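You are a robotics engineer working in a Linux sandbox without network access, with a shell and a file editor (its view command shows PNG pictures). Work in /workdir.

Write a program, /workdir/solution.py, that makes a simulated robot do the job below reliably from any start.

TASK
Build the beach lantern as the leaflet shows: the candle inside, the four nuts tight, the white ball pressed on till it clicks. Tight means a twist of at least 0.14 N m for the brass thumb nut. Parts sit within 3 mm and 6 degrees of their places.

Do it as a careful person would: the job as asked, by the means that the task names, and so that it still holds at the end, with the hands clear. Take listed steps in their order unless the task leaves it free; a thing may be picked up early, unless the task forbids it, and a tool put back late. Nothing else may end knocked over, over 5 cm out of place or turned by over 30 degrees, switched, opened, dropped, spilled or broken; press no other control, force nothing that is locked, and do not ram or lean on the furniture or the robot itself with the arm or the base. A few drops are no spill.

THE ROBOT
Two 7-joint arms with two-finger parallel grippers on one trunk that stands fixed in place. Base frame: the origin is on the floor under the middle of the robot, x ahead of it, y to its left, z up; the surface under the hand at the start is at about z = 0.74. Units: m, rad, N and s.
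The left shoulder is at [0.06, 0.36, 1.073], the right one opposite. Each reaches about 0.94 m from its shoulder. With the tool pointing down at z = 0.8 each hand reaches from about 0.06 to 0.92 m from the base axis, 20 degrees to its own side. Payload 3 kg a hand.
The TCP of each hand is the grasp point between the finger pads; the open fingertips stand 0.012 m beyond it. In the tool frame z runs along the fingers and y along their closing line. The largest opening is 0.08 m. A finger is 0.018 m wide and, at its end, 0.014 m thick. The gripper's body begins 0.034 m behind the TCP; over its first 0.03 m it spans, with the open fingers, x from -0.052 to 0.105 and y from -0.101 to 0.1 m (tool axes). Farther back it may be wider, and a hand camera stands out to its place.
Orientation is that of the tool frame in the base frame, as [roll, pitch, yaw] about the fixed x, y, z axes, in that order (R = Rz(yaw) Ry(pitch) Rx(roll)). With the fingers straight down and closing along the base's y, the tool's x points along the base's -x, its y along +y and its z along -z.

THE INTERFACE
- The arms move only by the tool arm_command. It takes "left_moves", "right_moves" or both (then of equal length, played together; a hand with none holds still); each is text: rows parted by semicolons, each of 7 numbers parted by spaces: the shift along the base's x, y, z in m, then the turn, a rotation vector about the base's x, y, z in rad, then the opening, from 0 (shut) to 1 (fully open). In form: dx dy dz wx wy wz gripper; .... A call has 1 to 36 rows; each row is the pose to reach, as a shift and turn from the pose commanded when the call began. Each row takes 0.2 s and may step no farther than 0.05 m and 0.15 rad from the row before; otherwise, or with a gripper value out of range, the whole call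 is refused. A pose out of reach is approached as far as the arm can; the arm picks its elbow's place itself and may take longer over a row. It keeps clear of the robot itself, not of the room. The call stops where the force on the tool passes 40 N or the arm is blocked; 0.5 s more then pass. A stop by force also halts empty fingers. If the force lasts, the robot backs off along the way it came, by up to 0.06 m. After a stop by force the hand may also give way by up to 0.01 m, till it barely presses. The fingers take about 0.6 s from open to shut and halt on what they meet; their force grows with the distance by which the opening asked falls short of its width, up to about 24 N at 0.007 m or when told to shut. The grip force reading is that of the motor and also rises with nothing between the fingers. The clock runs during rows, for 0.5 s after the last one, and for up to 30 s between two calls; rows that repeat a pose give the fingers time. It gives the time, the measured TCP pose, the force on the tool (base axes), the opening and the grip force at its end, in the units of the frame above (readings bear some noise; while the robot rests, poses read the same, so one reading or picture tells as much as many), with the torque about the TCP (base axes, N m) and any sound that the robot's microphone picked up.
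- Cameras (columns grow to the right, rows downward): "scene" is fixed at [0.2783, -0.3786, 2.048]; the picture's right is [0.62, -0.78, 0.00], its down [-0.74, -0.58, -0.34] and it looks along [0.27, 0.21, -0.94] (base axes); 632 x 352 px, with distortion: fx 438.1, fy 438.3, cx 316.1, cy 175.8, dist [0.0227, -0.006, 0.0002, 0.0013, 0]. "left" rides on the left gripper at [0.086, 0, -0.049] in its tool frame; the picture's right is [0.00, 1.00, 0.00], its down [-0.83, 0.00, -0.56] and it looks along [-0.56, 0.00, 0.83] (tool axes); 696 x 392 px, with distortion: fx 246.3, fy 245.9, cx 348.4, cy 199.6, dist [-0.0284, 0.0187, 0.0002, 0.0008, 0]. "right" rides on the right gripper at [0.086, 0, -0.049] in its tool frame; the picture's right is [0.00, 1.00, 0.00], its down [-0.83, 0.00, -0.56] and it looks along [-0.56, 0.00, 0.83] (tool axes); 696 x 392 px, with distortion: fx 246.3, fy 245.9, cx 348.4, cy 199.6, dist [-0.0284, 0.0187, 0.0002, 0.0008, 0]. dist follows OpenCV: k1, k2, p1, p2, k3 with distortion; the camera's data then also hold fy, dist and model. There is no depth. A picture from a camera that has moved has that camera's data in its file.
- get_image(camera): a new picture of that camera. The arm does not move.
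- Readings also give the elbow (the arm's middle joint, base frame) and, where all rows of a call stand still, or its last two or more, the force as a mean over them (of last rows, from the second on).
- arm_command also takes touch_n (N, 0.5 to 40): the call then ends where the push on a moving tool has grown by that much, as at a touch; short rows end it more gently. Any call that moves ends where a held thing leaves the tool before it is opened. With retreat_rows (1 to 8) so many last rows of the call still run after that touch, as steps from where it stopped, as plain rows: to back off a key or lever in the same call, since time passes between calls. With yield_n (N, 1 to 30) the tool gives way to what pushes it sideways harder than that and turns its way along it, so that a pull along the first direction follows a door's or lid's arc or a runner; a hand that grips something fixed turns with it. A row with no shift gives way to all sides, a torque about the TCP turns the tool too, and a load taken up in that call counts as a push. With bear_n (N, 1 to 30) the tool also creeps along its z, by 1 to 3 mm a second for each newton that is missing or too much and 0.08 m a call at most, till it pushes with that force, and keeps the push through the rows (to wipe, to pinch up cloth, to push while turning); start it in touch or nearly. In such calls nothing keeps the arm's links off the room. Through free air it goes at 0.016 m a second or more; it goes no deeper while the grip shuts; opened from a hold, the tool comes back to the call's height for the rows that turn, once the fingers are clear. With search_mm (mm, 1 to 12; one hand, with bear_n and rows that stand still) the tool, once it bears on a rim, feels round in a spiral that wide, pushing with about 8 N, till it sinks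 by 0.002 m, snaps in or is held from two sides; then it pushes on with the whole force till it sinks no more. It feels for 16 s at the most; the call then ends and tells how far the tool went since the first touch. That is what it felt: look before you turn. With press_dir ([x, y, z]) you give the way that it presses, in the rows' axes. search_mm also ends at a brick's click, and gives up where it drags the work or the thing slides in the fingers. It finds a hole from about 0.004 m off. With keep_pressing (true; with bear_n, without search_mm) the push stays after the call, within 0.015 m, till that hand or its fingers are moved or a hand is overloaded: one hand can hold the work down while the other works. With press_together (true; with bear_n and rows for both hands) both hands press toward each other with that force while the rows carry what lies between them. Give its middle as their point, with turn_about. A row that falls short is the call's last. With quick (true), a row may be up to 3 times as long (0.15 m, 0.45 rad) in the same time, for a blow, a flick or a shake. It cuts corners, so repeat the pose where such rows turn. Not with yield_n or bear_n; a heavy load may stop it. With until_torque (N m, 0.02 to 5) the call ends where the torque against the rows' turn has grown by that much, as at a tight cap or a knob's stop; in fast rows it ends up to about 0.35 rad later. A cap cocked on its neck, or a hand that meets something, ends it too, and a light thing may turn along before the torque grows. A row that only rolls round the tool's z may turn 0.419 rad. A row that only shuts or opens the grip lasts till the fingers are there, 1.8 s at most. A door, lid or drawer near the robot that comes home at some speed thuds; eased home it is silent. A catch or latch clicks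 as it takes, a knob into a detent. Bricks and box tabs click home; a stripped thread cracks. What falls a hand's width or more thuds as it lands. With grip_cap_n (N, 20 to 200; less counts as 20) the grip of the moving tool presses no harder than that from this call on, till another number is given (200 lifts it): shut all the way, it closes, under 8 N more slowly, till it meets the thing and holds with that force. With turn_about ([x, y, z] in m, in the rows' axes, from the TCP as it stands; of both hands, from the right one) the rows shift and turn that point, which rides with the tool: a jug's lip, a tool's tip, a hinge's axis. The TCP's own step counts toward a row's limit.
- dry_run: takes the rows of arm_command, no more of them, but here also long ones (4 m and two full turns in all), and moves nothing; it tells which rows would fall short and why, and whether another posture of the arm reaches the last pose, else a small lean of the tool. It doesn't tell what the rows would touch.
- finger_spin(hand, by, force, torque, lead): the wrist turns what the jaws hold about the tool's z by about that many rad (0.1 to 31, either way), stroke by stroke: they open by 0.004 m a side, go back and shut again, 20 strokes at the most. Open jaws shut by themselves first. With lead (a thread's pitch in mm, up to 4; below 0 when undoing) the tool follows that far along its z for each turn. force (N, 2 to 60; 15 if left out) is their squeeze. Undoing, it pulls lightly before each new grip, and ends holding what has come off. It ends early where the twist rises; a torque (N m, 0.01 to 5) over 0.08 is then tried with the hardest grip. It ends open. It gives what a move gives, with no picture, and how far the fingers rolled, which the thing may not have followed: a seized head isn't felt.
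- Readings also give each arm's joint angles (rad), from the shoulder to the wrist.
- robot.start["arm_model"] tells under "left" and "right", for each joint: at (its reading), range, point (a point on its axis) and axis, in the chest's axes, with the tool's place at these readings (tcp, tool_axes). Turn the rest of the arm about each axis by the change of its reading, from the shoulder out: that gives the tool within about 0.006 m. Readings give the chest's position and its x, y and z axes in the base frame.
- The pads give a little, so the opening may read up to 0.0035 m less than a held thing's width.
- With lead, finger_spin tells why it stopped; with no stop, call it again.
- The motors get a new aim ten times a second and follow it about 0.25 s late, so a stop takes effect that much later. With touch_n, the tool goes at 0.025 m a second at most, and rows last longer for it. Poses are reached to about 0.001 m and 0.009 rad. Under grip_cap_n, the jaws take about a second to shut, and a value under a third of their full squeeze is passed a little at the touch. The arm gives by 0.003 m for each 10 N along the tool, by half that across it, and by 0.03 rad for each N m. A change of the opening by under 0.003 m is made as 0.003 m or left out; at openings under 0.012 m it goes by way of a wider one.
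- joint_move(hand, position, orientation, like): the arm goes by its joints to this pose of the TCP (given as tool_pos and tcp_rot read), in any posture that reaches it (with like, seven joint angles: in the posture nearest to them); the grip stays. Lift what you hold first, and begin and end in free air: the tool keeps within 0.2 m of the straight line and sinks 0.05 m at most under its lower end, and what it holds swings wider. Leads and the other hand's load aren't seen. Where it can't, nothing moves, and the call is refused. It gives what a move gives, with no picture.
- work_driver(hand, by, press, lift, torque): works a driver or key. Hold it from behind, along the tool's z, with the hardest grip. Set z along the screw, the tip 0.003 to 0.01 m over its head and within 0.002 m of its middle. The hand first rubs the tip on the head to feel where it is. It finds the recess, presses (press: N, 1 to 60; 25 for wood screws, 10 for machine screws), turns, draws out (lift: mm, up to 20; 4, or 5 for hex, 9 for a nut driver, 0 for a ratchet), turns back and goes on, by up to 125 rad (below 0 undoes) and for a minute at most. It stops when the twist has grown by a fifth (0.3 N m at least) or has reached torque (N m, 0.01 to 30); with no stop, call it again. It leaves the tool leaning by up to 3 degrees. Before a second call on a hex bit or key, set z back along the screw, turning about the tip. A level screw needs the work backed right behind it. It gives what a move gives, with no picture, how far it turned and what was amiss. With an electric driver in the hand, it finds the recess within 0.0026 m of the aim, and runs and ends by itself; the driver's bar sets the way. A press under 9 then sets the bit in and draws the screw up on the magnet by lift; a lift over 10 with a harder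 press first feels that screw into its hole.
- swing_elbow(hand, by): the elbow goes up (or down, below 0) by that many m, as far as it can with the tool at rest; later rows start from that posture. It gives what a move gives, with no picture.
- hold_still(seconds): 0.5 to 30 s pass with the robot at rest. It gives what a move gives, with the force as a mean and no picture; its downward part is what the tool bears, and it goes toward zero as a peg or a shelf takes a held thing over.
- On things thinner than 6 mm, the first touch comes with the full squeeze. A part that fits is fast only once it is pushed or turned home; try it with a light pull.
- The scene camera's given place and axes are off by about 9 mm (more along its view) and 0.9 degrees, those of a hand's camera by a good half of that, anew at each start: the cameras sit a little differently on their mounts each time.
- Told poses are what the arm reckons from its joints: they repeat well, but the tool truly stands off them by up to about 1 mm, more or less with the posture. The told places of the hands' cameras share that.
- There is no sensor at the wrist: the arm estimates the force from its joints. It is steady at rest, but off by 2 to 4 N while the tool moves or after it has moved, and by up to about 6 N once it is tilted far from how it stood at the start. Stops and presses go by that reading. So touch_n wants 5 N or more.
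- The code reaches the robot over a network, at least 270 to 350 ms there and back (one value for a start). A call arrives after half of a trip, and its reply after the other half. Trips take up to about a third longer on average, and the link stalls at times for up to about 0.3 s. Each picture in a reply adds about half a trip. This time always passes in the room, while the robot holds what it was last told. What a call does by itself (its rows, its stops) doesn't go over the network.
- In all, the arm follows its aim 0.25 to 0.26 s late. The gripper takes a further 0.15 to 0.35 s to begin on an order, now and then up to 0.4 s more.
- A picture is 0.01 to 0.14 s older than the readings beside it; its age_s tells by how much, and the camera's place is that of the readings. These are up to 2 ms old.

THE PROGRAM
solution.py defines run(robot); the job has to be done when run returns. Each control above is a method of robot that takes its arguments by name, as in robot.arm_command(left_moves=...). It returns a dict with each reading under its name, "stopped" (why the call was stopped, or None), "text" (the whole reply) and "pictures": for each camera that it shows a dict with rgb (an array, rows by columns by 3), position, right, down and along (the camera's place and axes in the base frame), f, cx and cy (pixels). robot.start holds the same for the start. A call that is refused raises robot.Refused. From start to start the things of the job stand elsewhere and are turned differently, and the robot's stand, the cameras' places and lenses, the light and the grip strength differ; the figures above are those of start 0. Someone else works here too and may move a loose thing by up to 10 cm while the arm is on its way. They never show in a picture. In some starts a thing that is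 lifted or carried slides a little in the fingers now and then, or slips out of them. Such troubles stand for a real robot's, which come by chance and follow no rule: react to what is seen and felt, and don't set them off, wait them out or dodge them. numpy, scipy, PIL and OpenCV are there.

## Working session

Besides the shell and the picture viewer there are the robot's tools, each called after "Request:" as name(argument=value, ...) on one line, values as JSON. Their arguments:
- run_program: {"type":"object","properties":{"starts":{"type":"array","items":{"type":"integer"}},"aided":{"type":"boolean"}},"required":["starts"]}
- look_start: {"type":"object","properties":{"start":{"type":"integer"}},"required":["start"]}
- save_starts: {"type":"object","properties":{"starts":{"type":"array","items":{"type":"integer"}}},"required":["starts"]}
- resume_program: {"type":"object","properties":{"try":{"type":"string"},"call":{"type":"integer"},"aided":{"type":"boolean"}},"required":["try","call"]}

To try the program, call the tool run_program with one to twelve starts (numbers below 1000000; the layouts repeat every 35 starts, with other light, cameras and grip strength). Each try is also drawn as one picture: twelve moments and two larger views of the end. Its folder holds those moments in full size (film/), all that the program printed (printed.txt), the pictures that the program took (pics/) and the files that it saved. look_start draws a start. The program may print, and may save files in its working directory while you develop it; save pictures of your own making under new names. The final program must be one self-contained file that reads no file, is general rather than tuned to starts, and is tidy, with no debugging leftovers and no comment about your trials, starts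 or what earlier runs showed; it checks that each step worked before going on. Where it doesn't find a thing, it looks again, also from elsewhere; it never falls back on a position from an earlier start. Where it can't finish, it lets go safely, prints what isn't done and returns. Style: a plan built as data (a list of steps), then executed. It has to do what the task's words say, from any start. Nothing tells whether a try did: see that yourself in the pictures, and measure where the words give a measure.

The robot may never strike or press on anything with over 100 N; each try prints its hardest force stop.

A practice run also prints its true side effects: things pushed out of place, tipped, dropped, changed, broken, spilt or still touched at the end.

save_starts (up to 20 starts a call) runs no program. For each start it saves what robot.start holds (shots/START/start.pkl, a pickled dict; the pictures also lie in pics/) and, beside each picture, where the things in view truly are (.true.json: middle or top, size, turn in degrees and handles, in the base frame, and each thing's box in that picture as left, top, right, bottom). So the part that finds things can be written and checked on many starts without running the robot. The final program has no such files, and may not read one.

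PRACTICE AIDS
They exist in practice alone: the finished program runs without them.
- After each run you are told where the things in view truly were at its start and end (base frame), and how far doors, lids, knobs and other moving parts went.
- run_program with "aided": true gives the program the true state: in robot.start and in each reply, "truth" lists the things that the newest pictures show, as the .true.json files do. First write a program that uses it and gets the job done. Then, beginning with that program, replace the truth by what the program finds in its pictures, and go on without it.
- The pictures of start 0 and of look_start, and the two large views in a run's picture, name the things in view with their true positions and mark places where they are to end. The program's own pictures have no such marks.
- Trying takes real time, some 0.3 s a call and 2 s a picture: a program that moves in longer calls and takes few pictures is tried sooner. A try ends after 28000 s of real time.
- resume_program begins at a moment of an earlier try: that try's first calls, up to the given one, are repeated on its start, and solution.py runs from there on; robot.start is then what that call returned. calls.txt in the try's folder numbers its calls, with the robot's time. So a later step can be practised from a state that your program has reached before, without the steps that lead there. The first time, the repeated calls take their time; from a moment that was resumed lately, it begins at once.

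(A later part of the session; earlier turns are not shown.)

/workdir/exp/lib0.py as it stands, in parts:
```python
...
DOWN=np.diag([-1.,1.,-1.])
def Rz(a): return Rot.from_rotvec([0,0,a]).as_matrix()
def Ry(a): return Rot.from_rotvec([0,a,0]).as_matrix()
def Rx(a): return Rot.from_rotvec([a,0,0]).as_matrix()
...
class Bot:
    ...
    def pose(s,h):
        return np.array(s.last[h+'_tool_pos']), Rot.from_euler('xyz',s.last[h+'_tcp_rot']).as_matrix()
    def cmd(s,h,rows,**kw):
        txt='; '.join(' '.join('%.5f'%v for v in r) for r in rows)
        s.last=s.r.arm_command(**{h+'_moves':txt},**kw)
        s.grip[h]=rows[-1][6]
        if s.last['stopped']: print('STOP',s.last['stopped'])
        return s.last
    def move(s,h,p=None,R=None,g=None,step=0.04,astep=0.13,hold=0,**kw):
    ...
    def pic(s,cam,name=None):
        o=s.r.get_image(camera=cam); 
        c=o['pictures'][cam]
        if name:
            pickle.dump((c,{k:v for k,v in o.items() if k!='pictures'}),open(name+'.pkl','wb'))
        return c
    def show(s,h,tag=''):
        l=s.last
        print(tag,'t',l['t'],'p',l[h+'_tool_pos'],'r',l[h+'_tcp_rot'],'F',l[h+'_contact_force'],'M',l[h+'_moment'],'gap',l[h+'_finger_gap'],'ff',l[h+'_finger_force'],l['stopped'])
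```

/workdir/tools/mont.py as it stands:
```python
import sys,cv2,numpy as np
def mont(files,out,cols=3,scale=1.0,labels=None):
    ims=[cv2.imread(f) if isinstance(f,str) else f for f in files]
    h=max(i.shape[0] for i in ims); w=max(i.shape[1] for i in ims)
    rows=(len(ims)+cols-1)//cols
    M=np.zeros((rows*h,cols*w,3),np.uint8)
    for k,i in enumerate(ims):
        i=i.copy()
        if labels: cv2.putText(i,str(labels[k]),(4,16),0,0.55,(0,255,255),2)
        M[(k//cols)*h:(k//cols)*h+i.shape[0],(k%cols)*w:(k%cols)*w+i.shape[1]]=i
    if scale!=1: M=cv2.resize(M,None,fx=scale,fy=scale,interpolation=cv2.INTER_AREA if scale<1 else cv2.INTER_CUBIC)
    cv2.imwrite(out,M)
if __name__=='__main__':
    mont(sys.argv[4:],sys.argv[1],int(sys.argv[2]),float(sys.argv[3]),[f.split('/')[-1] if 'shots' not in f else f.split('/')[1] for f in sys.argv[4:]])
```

View /workdir/view/a.png

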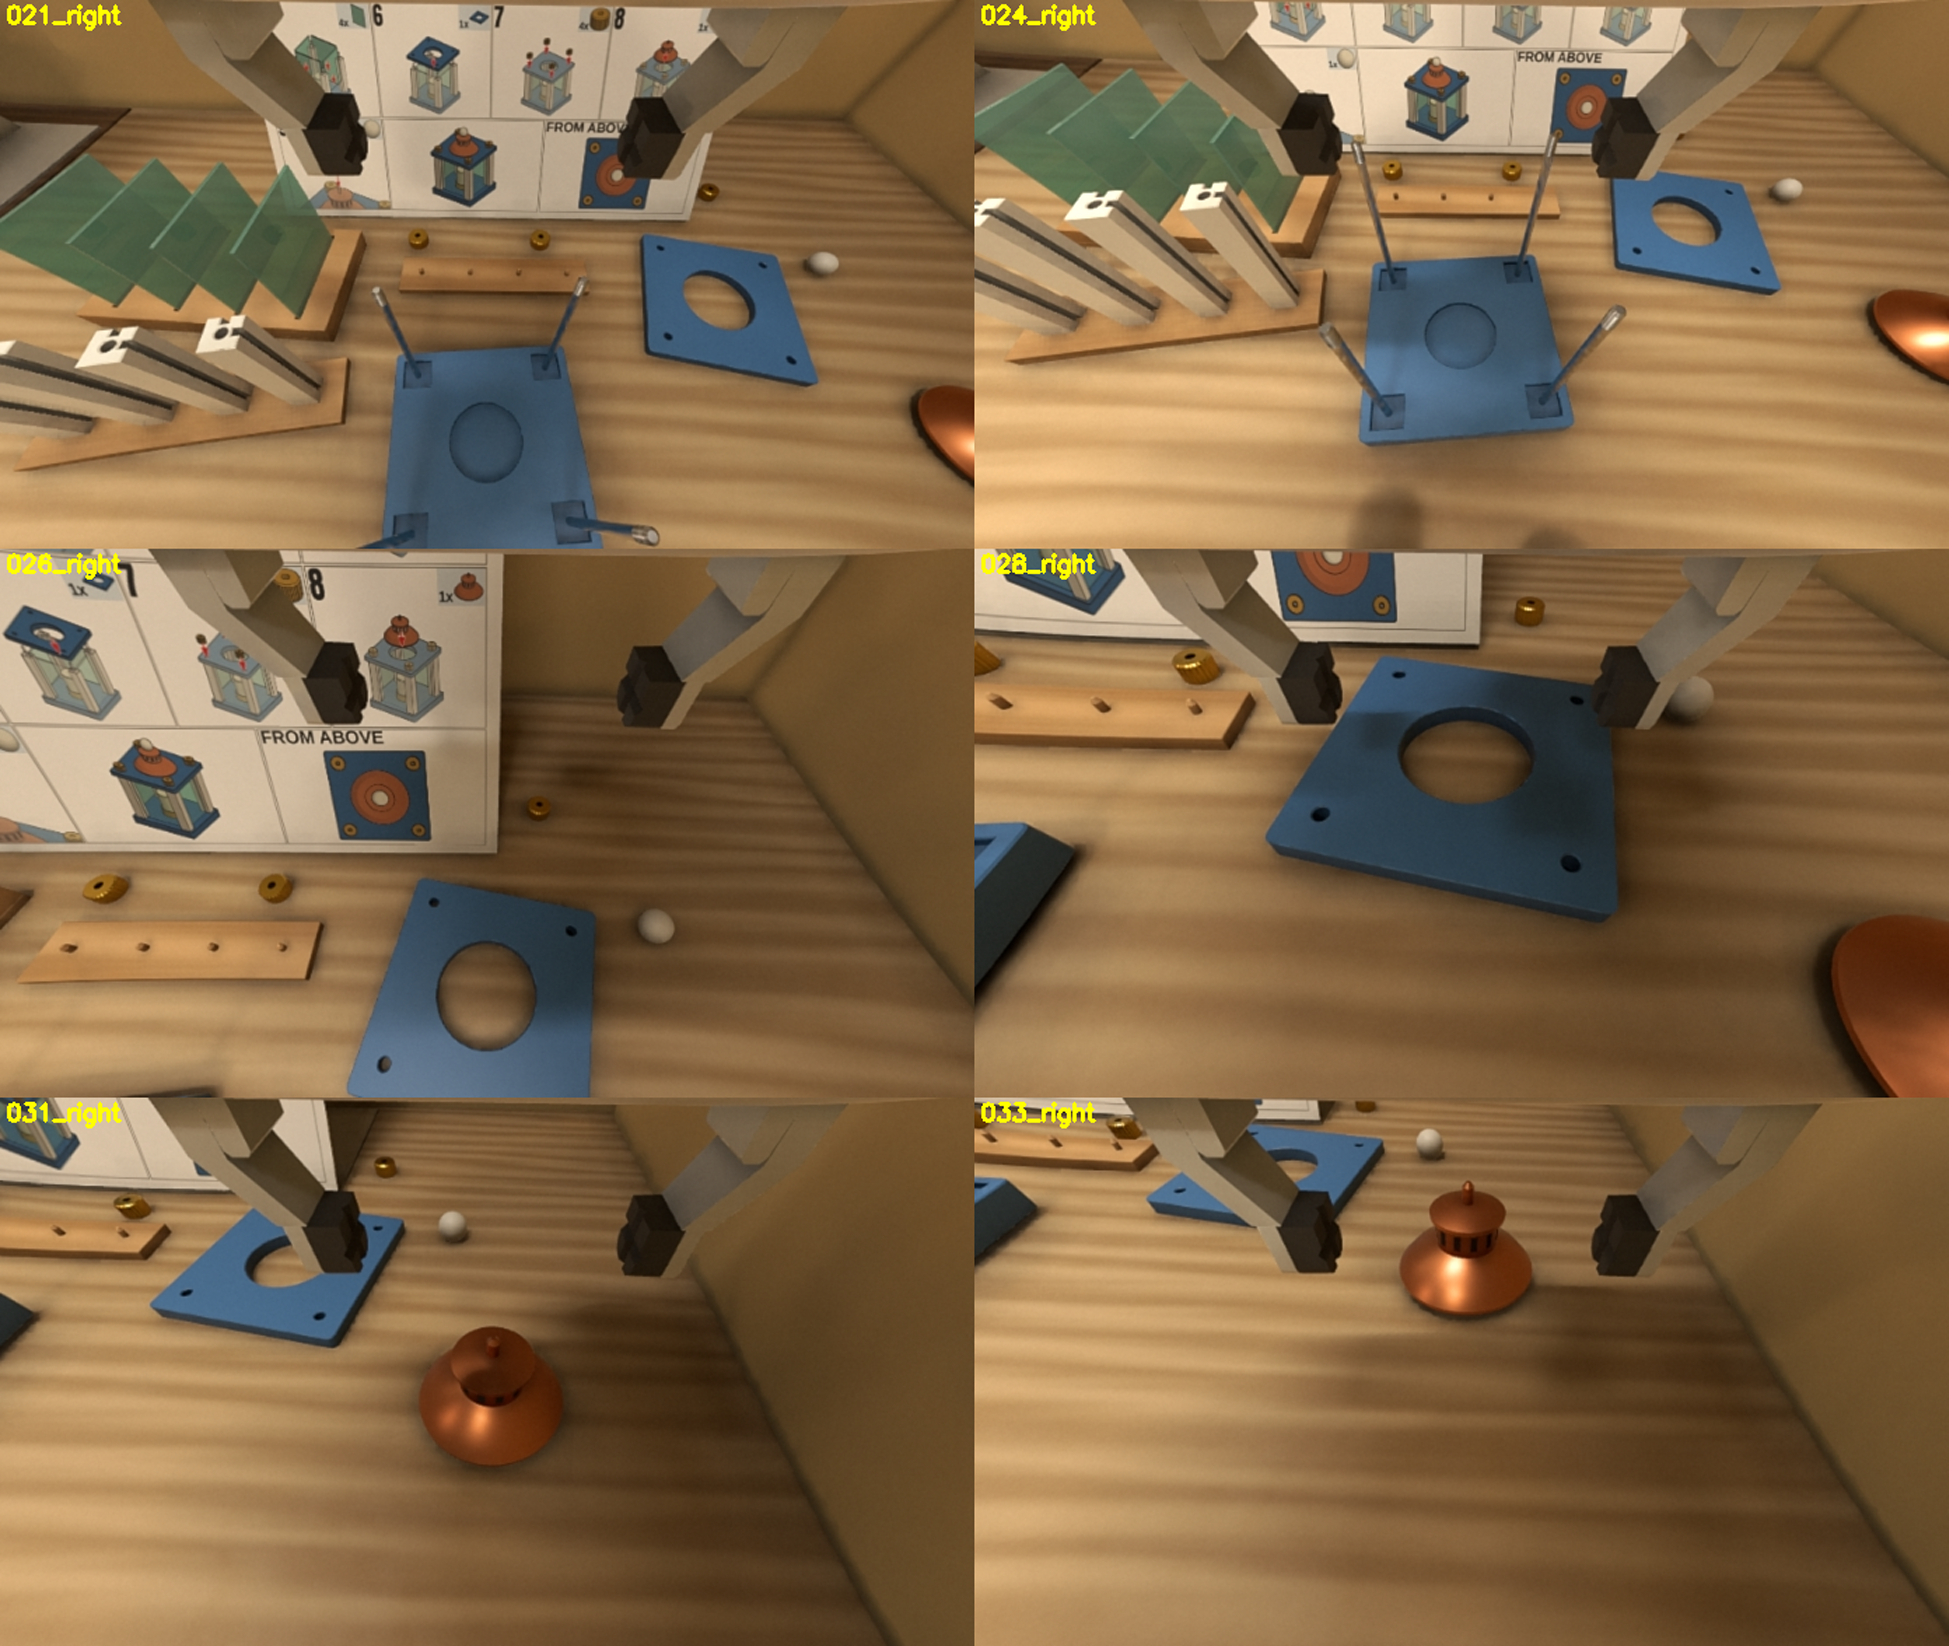

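View /workdir/view/b.png

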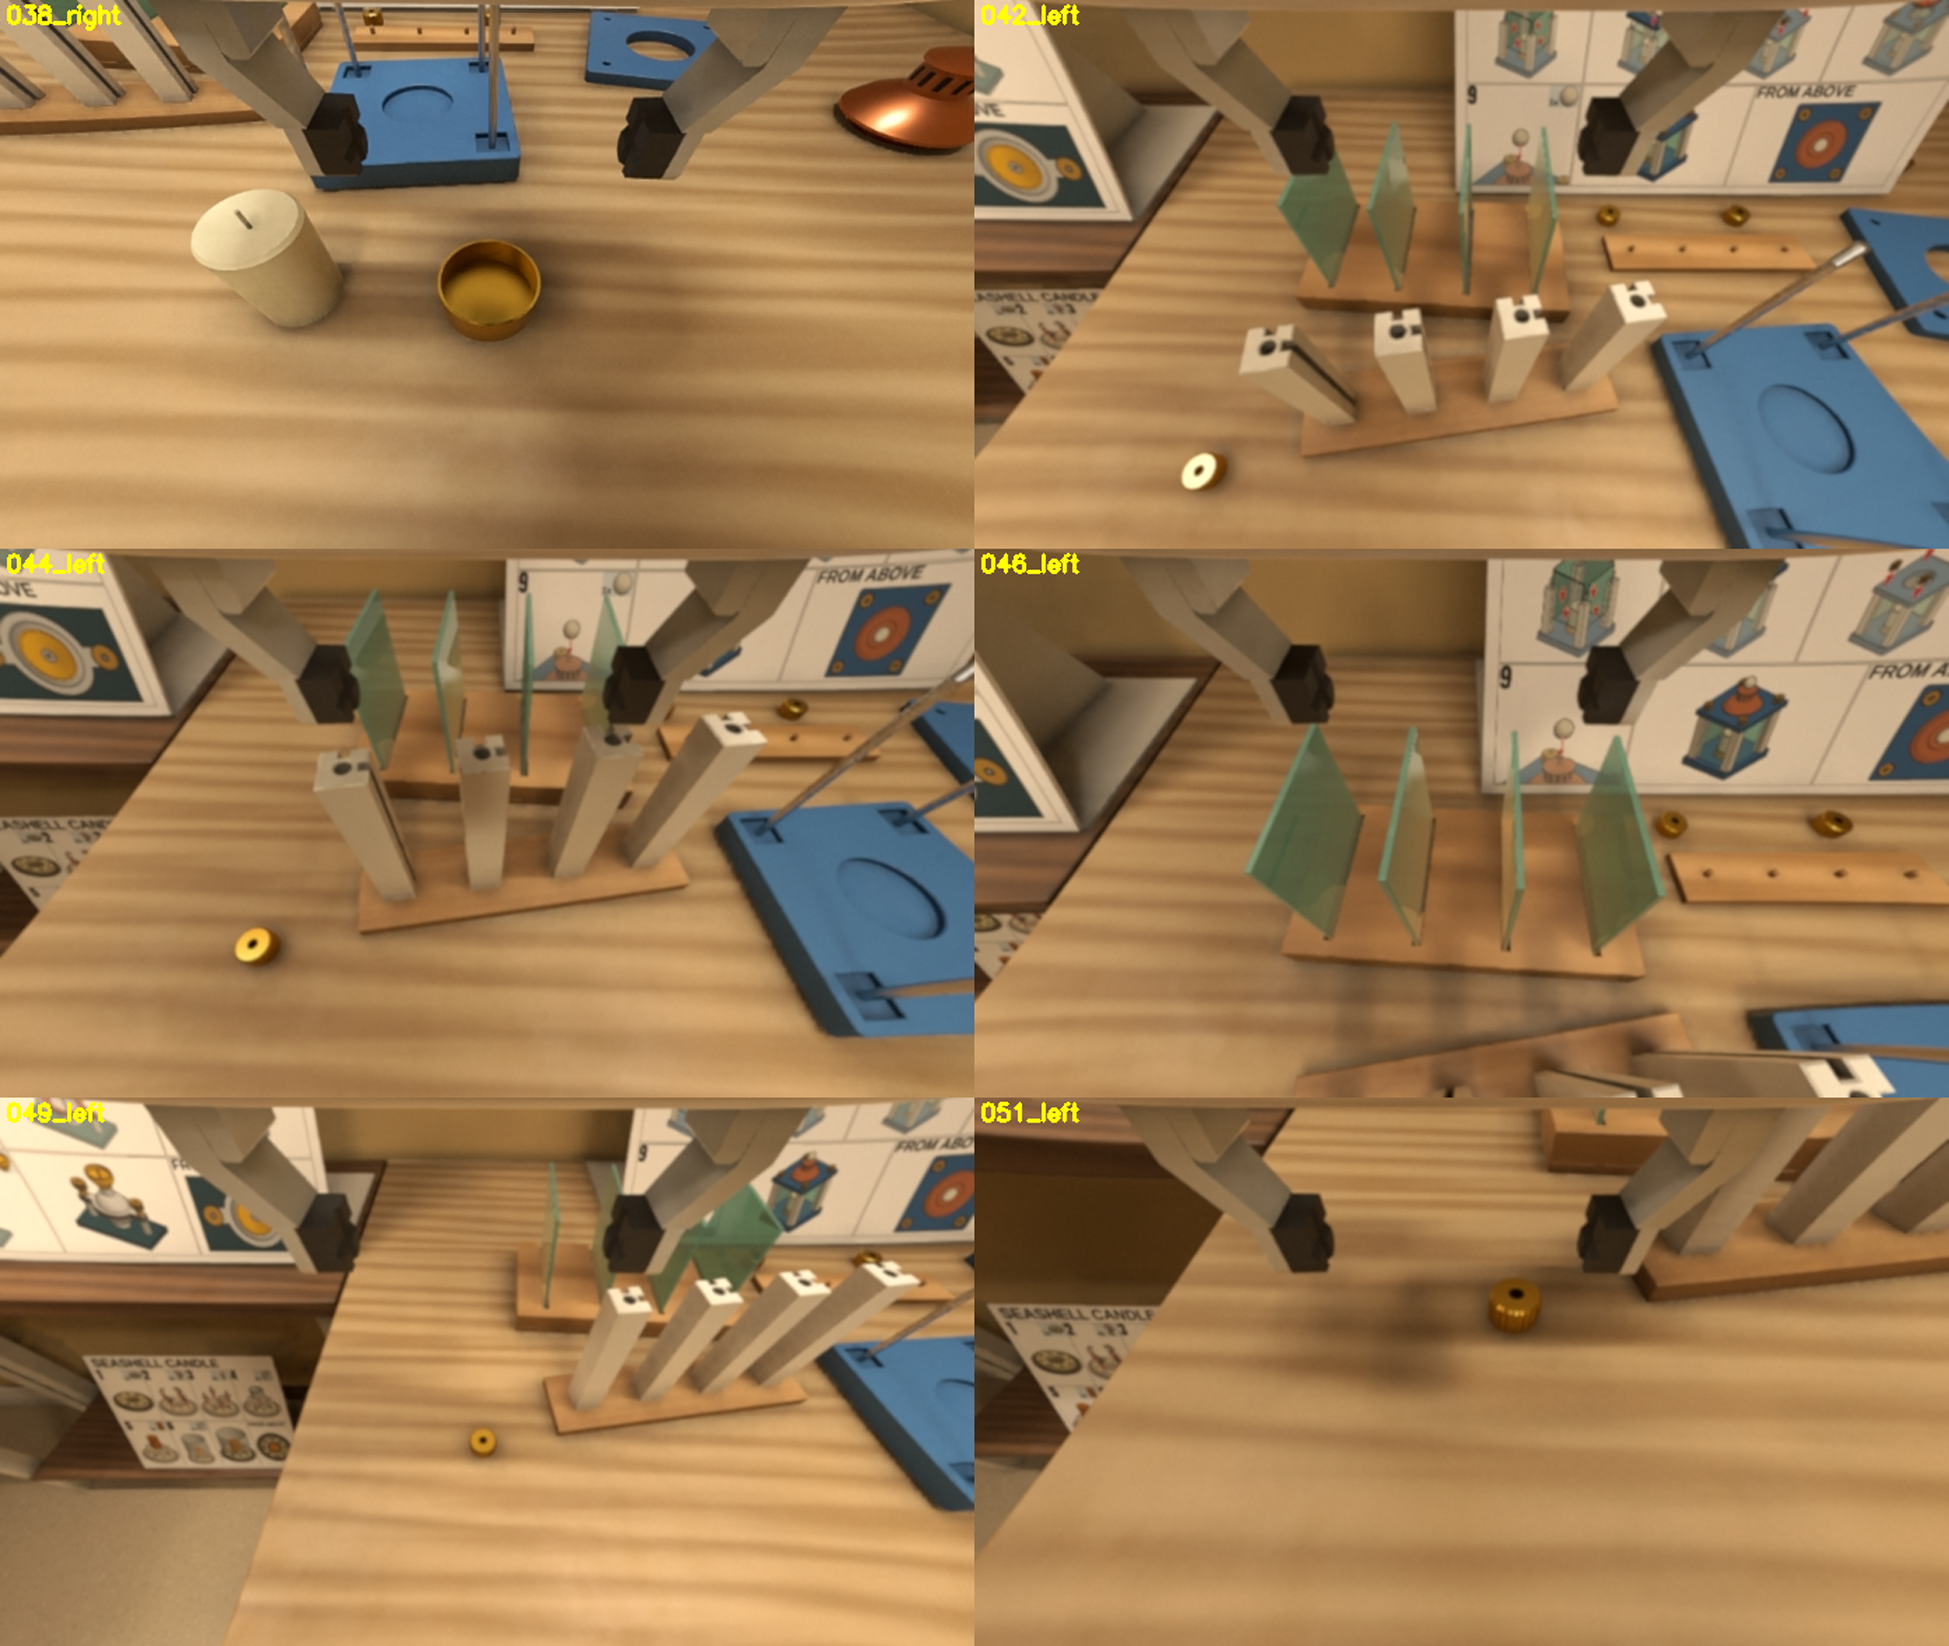

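```bash
cd /workdir; cat > exp/e2.py <<'E'
import time
def run(robot):
    b=Bot(robot)
    b.move('left',[0.5,0.4,1.09])
    b.move('right',[0.60,-0.096,0.93],DOWN); b.show('right')
    def rel(d,w=(0,0,0),n=1,tag=''):
        p0,R0=b.pose('right')
        b.cmd('right',[[*d,*w,1.0]]*n)
        p1,R1=b.pose('right')
        print(tag,'cmd',np.round(np.array(d)*1e3,2),np.round(np.array(w)*1e3,1),'got',np.round((p1-p0)*1e3,1),np.round(Rot.from_matrix(R1@R0.T).as_rotvec()*1e3,1),b.last['right_contact_force'],b.last['right_moment'])
    for i in range(3): rel([0,0,0])
    for i in range(6): rel([0.0003,0,0])
    for i in range(6): rel([-0.0003,0,0])
    for i in range(4): rel([0,0.0005,0])
    for i in range(4): rel([0,-0.0005,0])
    for i in range(3): rel([0,0,-0.001])
    for i in range(3): rel([0,0,0.001])
    for i in range(4): rel([0,0,0],[0.003,0,0])
    for i in range(4): rel([0,0,0],[-0.003,0,0])
    for i in range(3): rel([0,0,0],[0,0.003,0])
    for i in range(3): rel([0,0,0],[0,-0.003,0])
    for i in range(3): rel([0,0,0],[0,0,0.003])
    for i in range(3): rel([0,0,0],[0,0,-0.003])
    rel([0.02,0,0]); rel([0,0,0]); rel([0,0,0],n=5); rel([-0.02,0,0],n=5);rel([0,0,0])
    rel([0,0.02,0]); rel([0,0,0]); rel([0,-0.02,0],n=5);rel([0,0,0])
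    rel([0,0,0.02]); rel([0,0,0]); rel([0,0,-0.02],n=5);rel([0,0,0])
    k=0
    for yaw in [0,-60,-120,-60,0,60,120,180]:
        o=b.move('right',[0.628,-0.096,0.93],Rz(np.radians(yaw))@DOWN); b.show('right',yaw); print(o['right_joint angles'],o.get("right joints allow a turn about the tool's z of"))
        b.pic('right','cal%02d'%k); k+=1
    b.move('right',None,Rz(np.radians(90))@DOWN)
    b.move('right',[0.6,-0.096,0.93],DOWN)
    for p,R in [([0.66,-0.096,0.91],Ry(np.radians(30))@DOWN),([0.56,-0.096,0.90],Ry(-np.radians(20))@DOWN),([0.62,-0.15,0.91],Rx(np.radians(25))@DOWN),([0.62,-0.05,0.91],Rx(-np.radians(25))@DOWN),([0.58,-0.096,1.0],DOWN)]:
        b.move('right',p,R); b.show('right'); b.pic('right','cal%02d'%k); k+=1
    for g in [0.5,0.0,1.0]:
        b.move('right',g=g); b.show('right'); b.pic('right','cal%02d'%k); k+=1
    # look at the other hand
    b.move('right',[0.55,-0.15,1.08],DOWN)
    b.move('left',[0.55,0.2,1.0],Rz(np.radians(0))@DOWN)
    R=Rz(np.radians(90))@Ry(-np.radians(50))@DOWN
    b.move('right',[0.55,-0.02,1.07],R); b.show('right'); b.pic('right','hand0')
    b.move('left',[0.55,0.2,1.0],Rz(np.radians(90))@DOWN); b.pic('right','hand1')
    b.move('left',[0.55,0.2,1.0],Rz(np.radians(0))@DOWN)
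    b.move('left',[0.55,0.2,1.0],Rz(np.radians(-90))@DOWN); b.pic('right','hand2')
    b.move('left',[0.55,0.12,1.0],g=0.3); b.pic('right','hand3')
E
cat exp/lib0.py exp/e2.py > solution.py
```

```text
(no output)
```

Request:
run_program(starts=[0])

```text
start 0: the program ran to its end; ended at 136 s after 109 calls; force stops 0; side effects: none; picture: runs/005_start0/film.png
truly, at the start (base frame, m): lantern base middle [0.628, -0.096, 0.809], turned -86.0 degrees; grooved post middle [0.66, 0.034, 0.802], turned -82.0 degrees; sea-glass pane middle [0.756, 0.054, 0.795], turned -3.0 degrees; grooved post middle [0.653, 0.083, 0.802], turned -82.0 degrees; sea-glass pane middle [0.759, 0.104, 0.795], turned -3.0 degrees; grooved post middle [0.646, 0.133, 0.802], turned -82.0 degrees; sea-glass pane middle [0.762, 0.154, 0.795], turned -3.0 degrees; grooved post middle [0.639, 0.182, 0.802], turned -82.0 degrees; sea-glass pane middle [0.765, 0.204, 0.795], turned -3.0 degrees; brass candle cup middle [0.486, -0.144, 0.749], turned 26.0 degrees; cream votive candle middle [0.489, -0.053, 0.769], turned -21.0 degrees; top frame middle [0.744, -0.299, 0.745], turned -102.0 degrees; copper hood middle [0.634, -0.442, 0.768], turned 156.0 degrees; brass thumb nut middle [0.604, 0.258, 0.746], turned -80.0 degrees; brass thumb nut middle [0.81, -0.028, 0.746], turned 147.0 degrees; brass thumb nut middle [0.883, -0.343, 0.746], turned -138.0 degrees
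truly, at the end (base frame, m): lantern base middle [0.628, -0.096, 0.809], turned -86.0 degrees; grooved post middle [0.66, 0.034, 0.802], turned -82.0 degrees; sea-glass pane middle [0.756, 0.054, 0.795], turned -3.0 degrees; grooved post middle [0.653, 0.083, 0.802], turned -82.0 degrees; sea-glass pane middle [0.759, 0.104, 0.795], turned -3.0 degrees; grooved post middle [0.646, 0.133, 0.802], turned -82.0 degrees; sea-glass pane middle [0.762, 0.154, 0.795], turned -3.0 degrees; grooved post middle [0.639, 0.182, 0.802], turned -82.0 degrees; sea-glass pane middle [0.765, 0.204, 0.795], turned -3.0 degrees; brass candle cup middle [0.486, -0.144, 0.749], turned 26.0 degrees; cream votive candle middle [0.489, -0.053, 0.769], turned -21.0 degrees; top frame middle [0.744, -0.299, 0.745], turned -102.0 degrees; copper hood middle [0.634, -0.442, 0.768], turned 156.0 degrees; brass thumb nut middle [0.604, 0.258, 0.746], turned -80.0 degrees; brass thumb nut middle [0.81, -0.028, 0.746], turned 147.0 degrees; brass thumb nut middle [0.883, -0.343, 0.746], turned -138.0 degrees
1.745, -4.712]
-60 t 72.7 p [0.6279, -0.0959, 0.93] r [3.142, -0.002, 2.089] F [1.6, 0.6, -1.9] M [-0.09, 0.31, 0.05] gap 0.0799 ff 0.2 None
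[0.435, 0.394, 0.002, 1.909, 0.002, 0.836, 1.487] [0.698, -5.76]
-120 t 75.8 p [0.6284, -0.0957, 0.93] r [-3.138, 0.002, 1.05] F [-0.5, -0.4, -1.8] M [-0.08, -0.02, 0.15] gap 0.0799 ff 0.1 None
[1.358, 0.714, -1.063, 1.861, 0.735, 1.026, 2.073] [0.175, -6.109]
-60 t 78.9 p [0.628, -0.0962, 0.9305] r [3.14, 0.004, 2.098] F [1.1, 0.3, -2.0] M [-0.2, 0.26, -0.01] gap 0.0799 ff 0.0 None
[1.236, 0.59, -0.892, 1.885, 0.562, 0.937, 1.124] [1.222, -5.061]
0 t 81.9 p [0.6278, -0.0961, 0.93] r [-3.14, 0.002, 3.141] F [0.5, 1.9, -1.3] M [-0.37, 0.19, -0.02] gap 0.0799 ff 0.0 None
[1.077, 0.504, -0.703, 1.895, 0.41, 0.89, 0.173] [2.269, -4.189]
60 t 84.9 p [0.6277, -0.0963, 0.93] r [-3.138, -0.002, -2.094] F [3.0, 0.1, -2.9] M [-0.09, 0.37, -0.02] gap 0.0799 ff 0.1 None
[0.939, 0.456, -0.546, 1.902, 0.302, 0.864, -0.806] [3.316, -3.142]
120 t 88.0 p [0.6279, -0.096, 0.9303] r [3.14, 0.0, -1.047] F [0.1, 1.5, -1.4] M [-0.23, 0.18, 0.05] gap 0.0799 ff 0.1 None
[0.785, 0.424, -0.377, 1.904, 0.202, 0.852, -1.791] [4.363, -2.094]
180 t 91.0 p [0.6283, -0.0961, 0.9295] r [3.138, -0.005, 0.004] F [0.0, -0.2, -1.4] M [-0.1, 0.17, 0.06] gap 0.0799 ff 0.1 None
[0.602, 0.401, -0.178, 1.909, 0.086, 0.836, -2.765] [5.411, -1.047]
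 t 100.0 p [0.6602, -0.0957, 0.9108] r [-3.141, -0.518, -3.135] F [0.3, 0.5, -0.4] M [-0.13, 0.05, -0.06] gap 0.0799 ff 0.1 None
 t 102.6 p [0.5603, -0.0966, 0.8995] r [3.138, 0.351, 3.134] F [1.0, -0.2, -1.1] M [-0.25, 0.06, 0.08] gap 0.0799 ff 0.1 None
 t 105.0 p [0.6199, -0.1503, 0.9099] r [2.705, -0.004, -3.14] F [-0.2, 1.6, -3.0] M [-0.34, 0.24, 0.01] gap 0.0799 ff 0.1 None
 t 107.6 p [0.62, -0.0505, 0.9101] r [-2.702, 0.004, -3.14] F [1.6, -1.3, -2.7] M [-0.09, 0.14, 0.01] gap 0.0799 ff 0.1 None
 t 109.7 p [0.5799, -0.0949, 0.9992] r [3.135, -0.004, -3.133] F [0.1, 0.2, -2.1] M [-0.27, 0.07, 0.04] gap 0.0799 ff 0.0 None
 t 111.7 p [0.5797, -0.0948, 0.9995] r [3.138, -0.003, -3.133] F [0.3, 0.5, -1.6] M [-0.19, 0.2, 0.12] gap 0.04 ff 0.1 None
 t 113.5 p [0.5797, -0.0948, 0.9995] r [3.138, -0.003, -3.133] F [0.3, 0.6, -1.7] M [-0.2, 0.2, 0.12] gap 0.0 ff 18.4 None
 t 115.7 p [0.5797, -0.0948, 0.9995] r [3.138, -0.003, -3.133] F [0.5, 0.4, -1.5] M [-0.17, 0.23, 0.12] gap 0.0799 ff 0.0 None
 t 123.1 p [0.5508, -0.0193, 1.0694] r [3.138, 0.873, -1.574] F [-0.3, 2.3, -2.8] M [-0.2, 0.01, 0.23] gap 0.0799 ff 0.0 None
```

```bash
cd /workdir; d=$(ls -d runs/* | tail -1); echo $d; ls $d; cat $d/printed.txt | head -62
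```

```text
runs/005_start0
cal00.pkl
cal01.pkl
cal02.pkl
cal03.pkl
cal04.pkl
cal05.pkl
cal06.pkl
cal07.pkl
cal08.pkl
cal09.pkl
cal10.pkl
cal11.pkl
cal12.pkl
cal13.pkl
cal14.pkl
cal15.pkl
calls.txt
film
film.png
hand0.pkl
hand1.pkl
hand2.pkl
hand3.pkl
pics
printed.txt
solution.py
 t 4.5 p [0.5999, -0.0954, 0.9303] r [-3.14, -0.002, 3.141] F [0.4, 0.9, -1.5] M [-0.24, 0.05, 0.13] gap 0.0799 ff 0.1 None
 cmd [0. 0. 0.] [0. 0. 0.] got [ 0.  -0.5  0. ] [ 2.2 -2.  -0. ] [1.4, 1.0, -1.8] [-0.21, 0.11, 0.09]
 cmd [0. 0. 0.] [0. 0. 0.] got [0. 0. 0.] [0. 0. 0.] [1.3, 0.8, -1.9] [-0.19, 0.1, 0.09]
 cmd [0. 0. 0.] [0. 0. 0.] got [0. 0. 0.] [0. 0. 0.] [1.1, 1.1, -1.7] [-0.23, 0.08, 0.09]
 cmd [0.3 0.  0. ] [0. 0. 0.] got [0. 0. 0.] [0. 0. 0.] [1.3, 0.9, -1.8] [-0.2, 0.09, 0.09]
 cmd [0.3 0.  0. ] [0. 0. 0.] got [0. 0. 0.] [0. 0. 0.] [1.2, 1.0, -1.7] [-0.2, 0.09, 0.09]
 cmd [0.3 0.  0. ] [0. 0. 0.] got [ 1.1 -0.3 -0.2] [ 0.  2. -0.] [0.0, 1.3, -1.0] [-0.3, 0.14, 0.12]
 cmd [0.3 0.  0. ] [0. 0. 0.] got [0.1 0.1 0.2] [-0. -2.  0.] [-0.2, 1.4, -1.2] [-0.31, 0.11, 0.12]
 cmd [0.3 0.  0. ] [0. 0. 0.] got [ 0.   0.  -0.1] [0. 0. 0.] [-0.1, 1.2, -1.0] [-0.29, 0.12, 0.11]
 cmd [0.3 0.  0. ] [0. 0. 0.] got [0. 0. 0.] [0. 0. 0.] [0.0, 1.2, -1.2] [-0.3, 0.14, 0.11]
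 cmd [-0.3  0.   0. ] [0. 0. 0.] got [0. 0. 0.] [0. 0. 0.] [-0.1, 1.1, -1.0] [-0.28, 0.11, 0.12]
 cmd [-0.3  0.   0. ] [0. 0. 0.] got [0. 0. 0.] [0. 0. 0.] [-0.1, 1.2, -0.9] [-0.29, 0.12, 0.12]
 cmd [-0.3  0.   0. ] [0. 0. 0.] got [0. 0. 0.] [0. 0. 0.] [-0.1, 1.4, -1.2] [-0.31, 0.12, 0.12]
 cmd [-0.3  0.   0. ] [0. 0. 0.] got [0. 0. 0.] [0. 0. 0.] [0.0, 1.3, -1.2] [-0.31, 0.13, 0.12]
 cmd [-0.3  0.   0. ] [0. 0. 0.] got [-1.4  0.   0.3] [0. 0. 0.] [0.6, 1.5, -1.4] [-0.25, 0.0, 0.11]
 cmd [-0.3  0.   0. ] [0. 0. 0.] got [ 0.   0.  -0.2] [ 0.  2. -0.] [0.6, 1.6, -1.5] [-0.26, 0.01, 0.12]
 cmd [0.  0.5 0. ] [0. 0. 0.] got [0. 0. 0.] [-0. -2.  0.] [0.7, 1.7, -1.6] [-0.27, 0.02, 0.12]
 cmd [0.  0.5 0. ] [0. 0. 0.] got [ 0.1  1.5 -0.1] [ 0.  2. -0.] [1.0, 0.3, -1.5] [-0.22, 0.12, 0.0]
 cmd [0.  0.5 0. ] [0. 0. 0.] got [0.1 0.  0.1] [-0. -2.  0.] [0.9, 0.2, -1.7] [-0.21, 0.11, 0.01]
 cmd [0.  0.5 0. ] [0. 0. 0.] got [-0.1  0.  -0.1] [0. 0. 0.] [1.0, 0.2, -1.5] [-0.2, 0.12, 0.0]
 cmd [ 0.  -0.5  0. ] [0. 0. 0.] got [0. 0. 0.] [0. 0. 0.] [0.9, 0.5, -1.5] [-0.24, 0.11, 0.0]
 cmd [ 0.  -0.5  0. ] [0. 0. 0.] got [0.1 0.  0.1] [0. 0. 0.] [0.8, 0.3, -1.6] [-0.21, 0.1, 0.01]
 cmd [ 0.  -0.5  0. ] [0. 0. 0.] got [-0.3 -1.5  0. ] [0. 0. 0.] [1.4, 0.6, -1.6] [-0.02, 0.23, 0.05]
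 cmd [ 0.  -0.5  0. ] [0. 0. 0.] got [ 0.   0.  -0.1] [0. 0. 0.] [1.4, 0.7, -1.5] [-0.03, 0.22, 0.04]
 cmd [ 0.  0. -1.] [0. 0. 0.] got [ 0.2 -0.2 -1. ] [ 0.  2. -0.] [1.3, -0.3, -1.0] [-0.04, 0.29, 0.08]
 cmd [ 0.  0. -1.] [0. 0. 0.] got [-0.3  0.4 -1.1] [0. 0. 0.] [0.8, -0.1, -1.3] [-0.15, 0.08, 0.19]
 cmd [ 0.  0. -1.] [0. 0. 0.] got [ 0.3  0.  -0.9] [0. 0. 0.] [1.0, 0.3, -1.2] [-0.18, 0.15, 0.19]
 cmd [0. 0. 1.] [0. 0. 0.] got [-0.1  0.   1.3] [-0. -2.  0.] [0.2, -0.1, -1.3] [-0.12, 0.13, 0.17]
 cmd [0. 0. 1.] [0. 0. 0.] got [-0.2 -0.2  0.9] [0. 0. 0.] [0.7, 1.0, -1.9] [-0.2, 0.13, 0.09]
 cmd [0. 0. 1.] [0. 0. 0.] got [0.2 0.2 1. ] [0. 0. 0.] [0.7, 1.0, -2.1] [-0.12, 0.14, 0.05]
 cmd [0. 0. 0.] [3. 0. 0.] got [ 0.   0.  -0.1] [0. 0. 0.] [0.8, 1.0, -1.8] [-0.11, 0.15, 0.04]
 cmd [0. 0. 0.] [3. 0. 0.] got [0. 0. 0.] [0. 0. 0.] [0.6, 1.0, -2.1] [-0.12, 0.14, 0.05]
 cmd [0. 0. 0.] [3. 0. 0.] got [-0.1  0.   0. ] [0. 0. 0.] [0.7, 1.0, -2.3] [-0.11, 0.15, 0.04]
 cmd [0. 0. 0.] [3. 0. 0.] got [ 0.  -0.1  0.1] [11.  -2.   2.2] [0.5, 1.4, -1.6] [-0.21, 0.1, -0.01]
 cmd [0. 0. 0.] [-3.  0.  0.] got [ 0.1 -0.1 -0.1] [-0.   2.  -2.2] [0.6, 1.2, -2.0] [-0.19, 0.11, -0.01]
 cmd [0. 0. 0.] [-3.  0.  0.] got [0.  0.1 0. ] [-11.    0.    1.2] [1.1, 0.5, -3.5] [-0.06, 0.04, -0.03]
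 cmd [0. 0. 0.] [-3.  0.  0.] got [0.  0.1 0. ] [0. 0. 0.] [0.8, 0.6, -3.3] [-0.08, 0.03, -0.03]
 cmd [0. 0. 0.] [-3.  0.  0.] got [0. 0. 0.] [0. 0. 0.] [1.2, 0.6, -3.5] [-0.07, 0.06, -0.04]
 cmd [0. 0. 0.] [0. 3. 0.] got [0.  0.  0.1] [0. 0. 0.] [1.3, 0.5, -3.4] [-0.08, 0.06, -0.04]
 cmd [0. 0. 0.] [0. 3. 0.] got [-0.1 -0.1 -0.3] [-6.2  7.  -0.2] [1.5, 0.2, -2.5] [-0.03, 0.08, -0.01]
 cmd [0. 0. 0.] [0. 3. 0.] got [0.1 0.  0. ] [0. 0. 0.] [1.5, 0.4, -2.5] [-0.05, 0.08, 0.0]
 cmd [0. 0. 0.] [ 0. -3.  0.] got [-0.1  0.   0. ] [0. 0. 0.] [1.3, 0.3, -2.4] [-0.05, 0.05, -0.01]
 cmd [0. 0. 0.] [ 0. -3.  0.] got [0. 0. 0.] [0. 0. 0.] [1.4, 0.2, -2.4] [-0.03, 0.07, -0.02]
 cmd [0. 0. 0.] [ 0. -3.  0.] got [0.  0.  0.2] [ 5.2 -7.   0.2] [1.5, -0.7, -1.5] [0.15, 0.31, -0.01]
 cmd [0. 0. 0.] [0. 0. 3.] got [ 0.   0.  -0.2] [0. 0. 0.] [1.4, -0.5, -1.6] [0.14, 0.29, 0.0]
 cmd [0. 0. 0.] [0. 0. 3.] got [0.  0.  0.1] [ 1.  0. 10.] [1.5, 0.1, -2.1] [-0.01, 0.29, 0.05]
 cmd [0. 0. 0.] [0. 0. 3.] got [ 0.   0.  -0.1] [ 0.  0. -2.] [1.5, 0.1, -2.2] [-0.02, 0.28, 0.05]
 cmd [0. 0. 0.] [ 0.  0. -3.] got [0. 0. 0.] [0. 0. 0.] [1.4, -0.3, -2.2] [0.02, 0.28, 0.05]
 cmd [0. 0. 0.] [ 0.  0. -3.] got [-0.1  0.   0. ] [0. 0. 0.] [1.4, -0.3, -2.0] [0.01, 0.28, 0.05]
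 cmd [0. 0. 0.] [ 0.  0. -3.] got [0.1 0.  0.1] [ 0.  0. -9.] [0.8, 0.0, -2.2] [-0.04, 0.24, 0.07]
 cmd [20.  0.  0.] [0. 0. 0.] got [20.7 -0.6  0.2] [-0.  2.  2.] [-1.0, 0.2, -2.1] [-0.3, -0.04, 0.04]
 cmd [0. 0. 0.] [0. 0. 0.] got [-0.2  0.1 -0.2] [ 0. -2. -2.] [-0.7, 0.1, -2.0] [-0.32, -0.04, 0.09]
 cmd [0. 0. 0.] [0. 0. 0.] got [0. 0. 0.] [0. 0. 0.] [-1.1, 0.0, -2.1] [-0.32, -0.08, 0.09]
 cmd [-20.   0.   0.] [0. 0. 0.] got [-20.3   0.3  -0.1] [0. 0. 0.] [-0.1, 1.5, -2.2] [-0.12, 0.05, 0.11]
 cmd [0. 0. 0.] [0. 0. 0.] got [0. 0. 0.] [0. 0. 0.] [-0.1, 1.5, -2.0] [-0.12, 0.06, 0.11]
 cmd [ 0. 20.  0.] [0. 0. 0.] got [-0.3 20.   0. ] [-2.2  0.  -0. ] [1.0, -0.2, -1.6] [-0.09, 0.09, -0.06]
 cmd [0. 0. 0.] [0. 0. 0.] got [0.1 0.  0. ] [ 2.2 -0.   0. ] [0.8, 0.7, -1.4] [-0.17, 0.09, 0.05]
 cmd [  0. -20.   0.] [0. 0. 0.] got [ -0.2 -20.1   0.1] [0. 0. 0.] [-0.9, 1.7, -2.1] [-0.42, 0.18, 0.1]
 cmd [0. 0. 0.] [0. 0. 0.] got [ 0.  -0.1  0. ] [0. 0. 0.] [-1.1, 1.8, -2.0] [-0.43, 0.16, 0.09]
 cmd [ 0.  0. 20.] [0. 0. 0.] got [-0.1  0.3 19.4] [-0. -0.  2.] [0.5, 0.3, -2.1] [-0.14, 0.13, 0.11]
 cmd [0. 0. 0.] [0. 0. 0.] got [0.  0.  0.1] [ 0.  0. -2.] [0.6, 0.3, -1.8] [-0.13, 0.16, 0.12]
 cmd [  0.   0. -20.] [0. 0. 0.] got [  0.1  -0.3 -19.7] [0. 0. 0.] [0.0, 0.4, -1.0] [-0.19, 0.09, 0.12]
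```

```bash
cd /workdir; ls -la --time-style=full-iso runs/005_start0 | head -30; tail -5 runs/005_start0/printed.txt; python3 - <<'E'
import cv2,sys,pickle
sys.path.insert(0,'tools')
from mont import mont
d='runs/005_start0/'
fs=['hand0','hand1','hand2','hand3','cal14','cal08']
ims=[cv2.rotate(pickle.load(open(d+f+'.pkl','rb'))[0]['rgb'][:,:,::-1].copy(),cv2.ROTATE_180) for f in fs]
mont(ims,'view/a.png',2,1.4,fs)
print({k:v for k,v in pickle.load(open(d+'cal08.pkl','rb'))[0].items() if k!='rgb'})
print(pickle.load(open(d+'cal08.pkl','rb'))[1])
E
```

```text
total 17424
drwxr-xr-x 4 agent agent    4096 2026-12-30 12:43:07.391993061 +0000 .
drwxr-xr-x 5 agent agent    4096 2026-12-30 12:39:36.727984175 +0000 ..
-rw-r--r-- 1 agent agent  819167 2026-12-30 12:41:10.875988146 +0000 cal00.pkl
-rw-r--r-- 1 agent agent  819167 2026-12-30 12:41:16.245091509 +0000 cal01.pkl
-rw-r--r-- 1 agent agent  819167 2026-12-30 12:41:22.099385726 +0000 cal02.pkl
-rw-r--r-- 1 agent agent  819167 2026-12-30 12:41:26.856507099 +0000 cal03.pkl
-rw-r--r-- 1 agent agent  819167 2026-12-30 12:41:32.300783293 +0000 cal04.pkl
-rw-r--r-- 1 agent agent  819167 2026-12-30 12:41:37.479989268 +0000 cal05.pkl
-rw-r--r-- 1 agent agent  819167 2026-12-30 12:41:42.940144703 +0000 cal06.pkl
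-rw-r--r-- 1 agent agent  819167 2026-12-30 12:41:47.011691995 +0000 cal07.pkl
-rw-r--r-- 1 agent agent  819167 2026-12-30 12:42:02.448587806 +0000 cal08.pkl
-rw-r--r-- 1 agent agent  819167 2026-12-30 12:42:06.126586437 +0000 cal09.pkl
-rw-r--r-- 1 agent agent  819167 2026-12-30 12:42:09.631586764 +0000 cal10.pkl
-rw-r--r-- 1 agent agent  819167 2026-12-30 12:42:13.335430523 +0000 cal11.pkl
-rw-r--r-- 1 agent agent  819167 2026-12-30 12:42:16.593351043 +0000 cal12.pkl
-rw-r--r-- 1 agent agent  819167 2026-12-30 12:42:20.301913386 +0000 cal13.pkl
-rw-r--r-- 1 agent agent  819167 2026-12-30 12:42:22.462948771 +0000 cal14.pkl
-rw-r--r-- 1 agent agent  819167 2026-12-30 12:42:26.200504555 +0000 cal15.pkl
-rw-r--r-- 1 agent agent    2379 1970-01-01 00:00:00.000000000 +0000 calls.txt
drwxr-xr-x 2 agent agent    4096 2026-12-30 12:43:07.339993058 +0000 film
-rw-r--r-- 1 agent agent 1416910 1970-01-01 00:00:00.000000000 +0000 film.png
-rw-r--r-- 1 agent agent  819167 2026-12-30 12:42:37.137862748 +0000 hand0.pkl
-rw-r--r-- 1 agent agent  819167 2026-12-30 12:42:44.040374085 +0000 hand1.pkl
-rw-r--r-- 1 agent agent  819167 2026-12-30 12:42:53.111506713 +0000 hand2.pkl
-rw-r--r-- 1 agent agent  819167 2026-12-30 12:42:54.937709749 +0000 hand3.pkl
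drwxr-xr-x 2 agent agent    4096 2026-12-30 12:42:54.911444350 +0000 pics
-rw-r--r-- 1 agent agent    8882 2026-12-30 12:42:35.707991724 +0000 printed.txt
-rw-r--r-- 1 agent agent    4451 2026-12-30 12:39:36.735070414 +0000 solution.py
 t 109.7 p [0.5799, -0.0949, 0.9992] r [3.135, -0.004, -3.133] F [0.1, 0.2, -2.1] M [-0.27, 0.07, 0.04] gap 0.0799 ff 0.0 None
 t 111.7 p [0.5797, -0.0948, 0.9995] r [3.138, -0.003, -3.133] F [0.3, 0.5, -1.6] M [-0.19, 0.2, 0.12] gap 0.04 ff 0.1 None
 t 113.5 p [0.5797, -0.0948, 0.9995] r [3.138, -0.003, -3.133] F [0.3, 0.6, -1.7] M [-0.2, 0.2, 0.12] gap 0.0 ff 18.4 None
 t 115.7 p [0.5797, -0.0948, 0.9995] r [3.138, -0.003, -3.133] F [0.5, 0.4, -1.5] M [-0.17, 0.23, 0.12] gap 0.0799 ff 0.0 None
 t 123.1 p [0.5508, -0.0193, 1.0694] r [3.138, 0.873, -1.574] F [-0.3, 2.3, -2.8] M [-0.2, 0.01, 0.23] gap 0.0799 ff 0.0 None
{'position': array([ 0.609 , -0.0966,  0.9944]), 'right': array([-0.0048,  1.    ,  0.001 ]), 'down': array([0.9968, 0.0047, 0.0799]), 'along': array([ 0.0799,  0.0013, -0.9968]), 'f': 246.3, 'cx': 348.4, 'cy': 199.6, 'fy': 245.9, 'dist': array([-0.0284,  0.0187,  0.0002,  0.0008,  0.    ]), 'model': 'radial', 'age_s': 0.038}
{'stopped': None, 'text': 'taken', 'taken': ''}
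```

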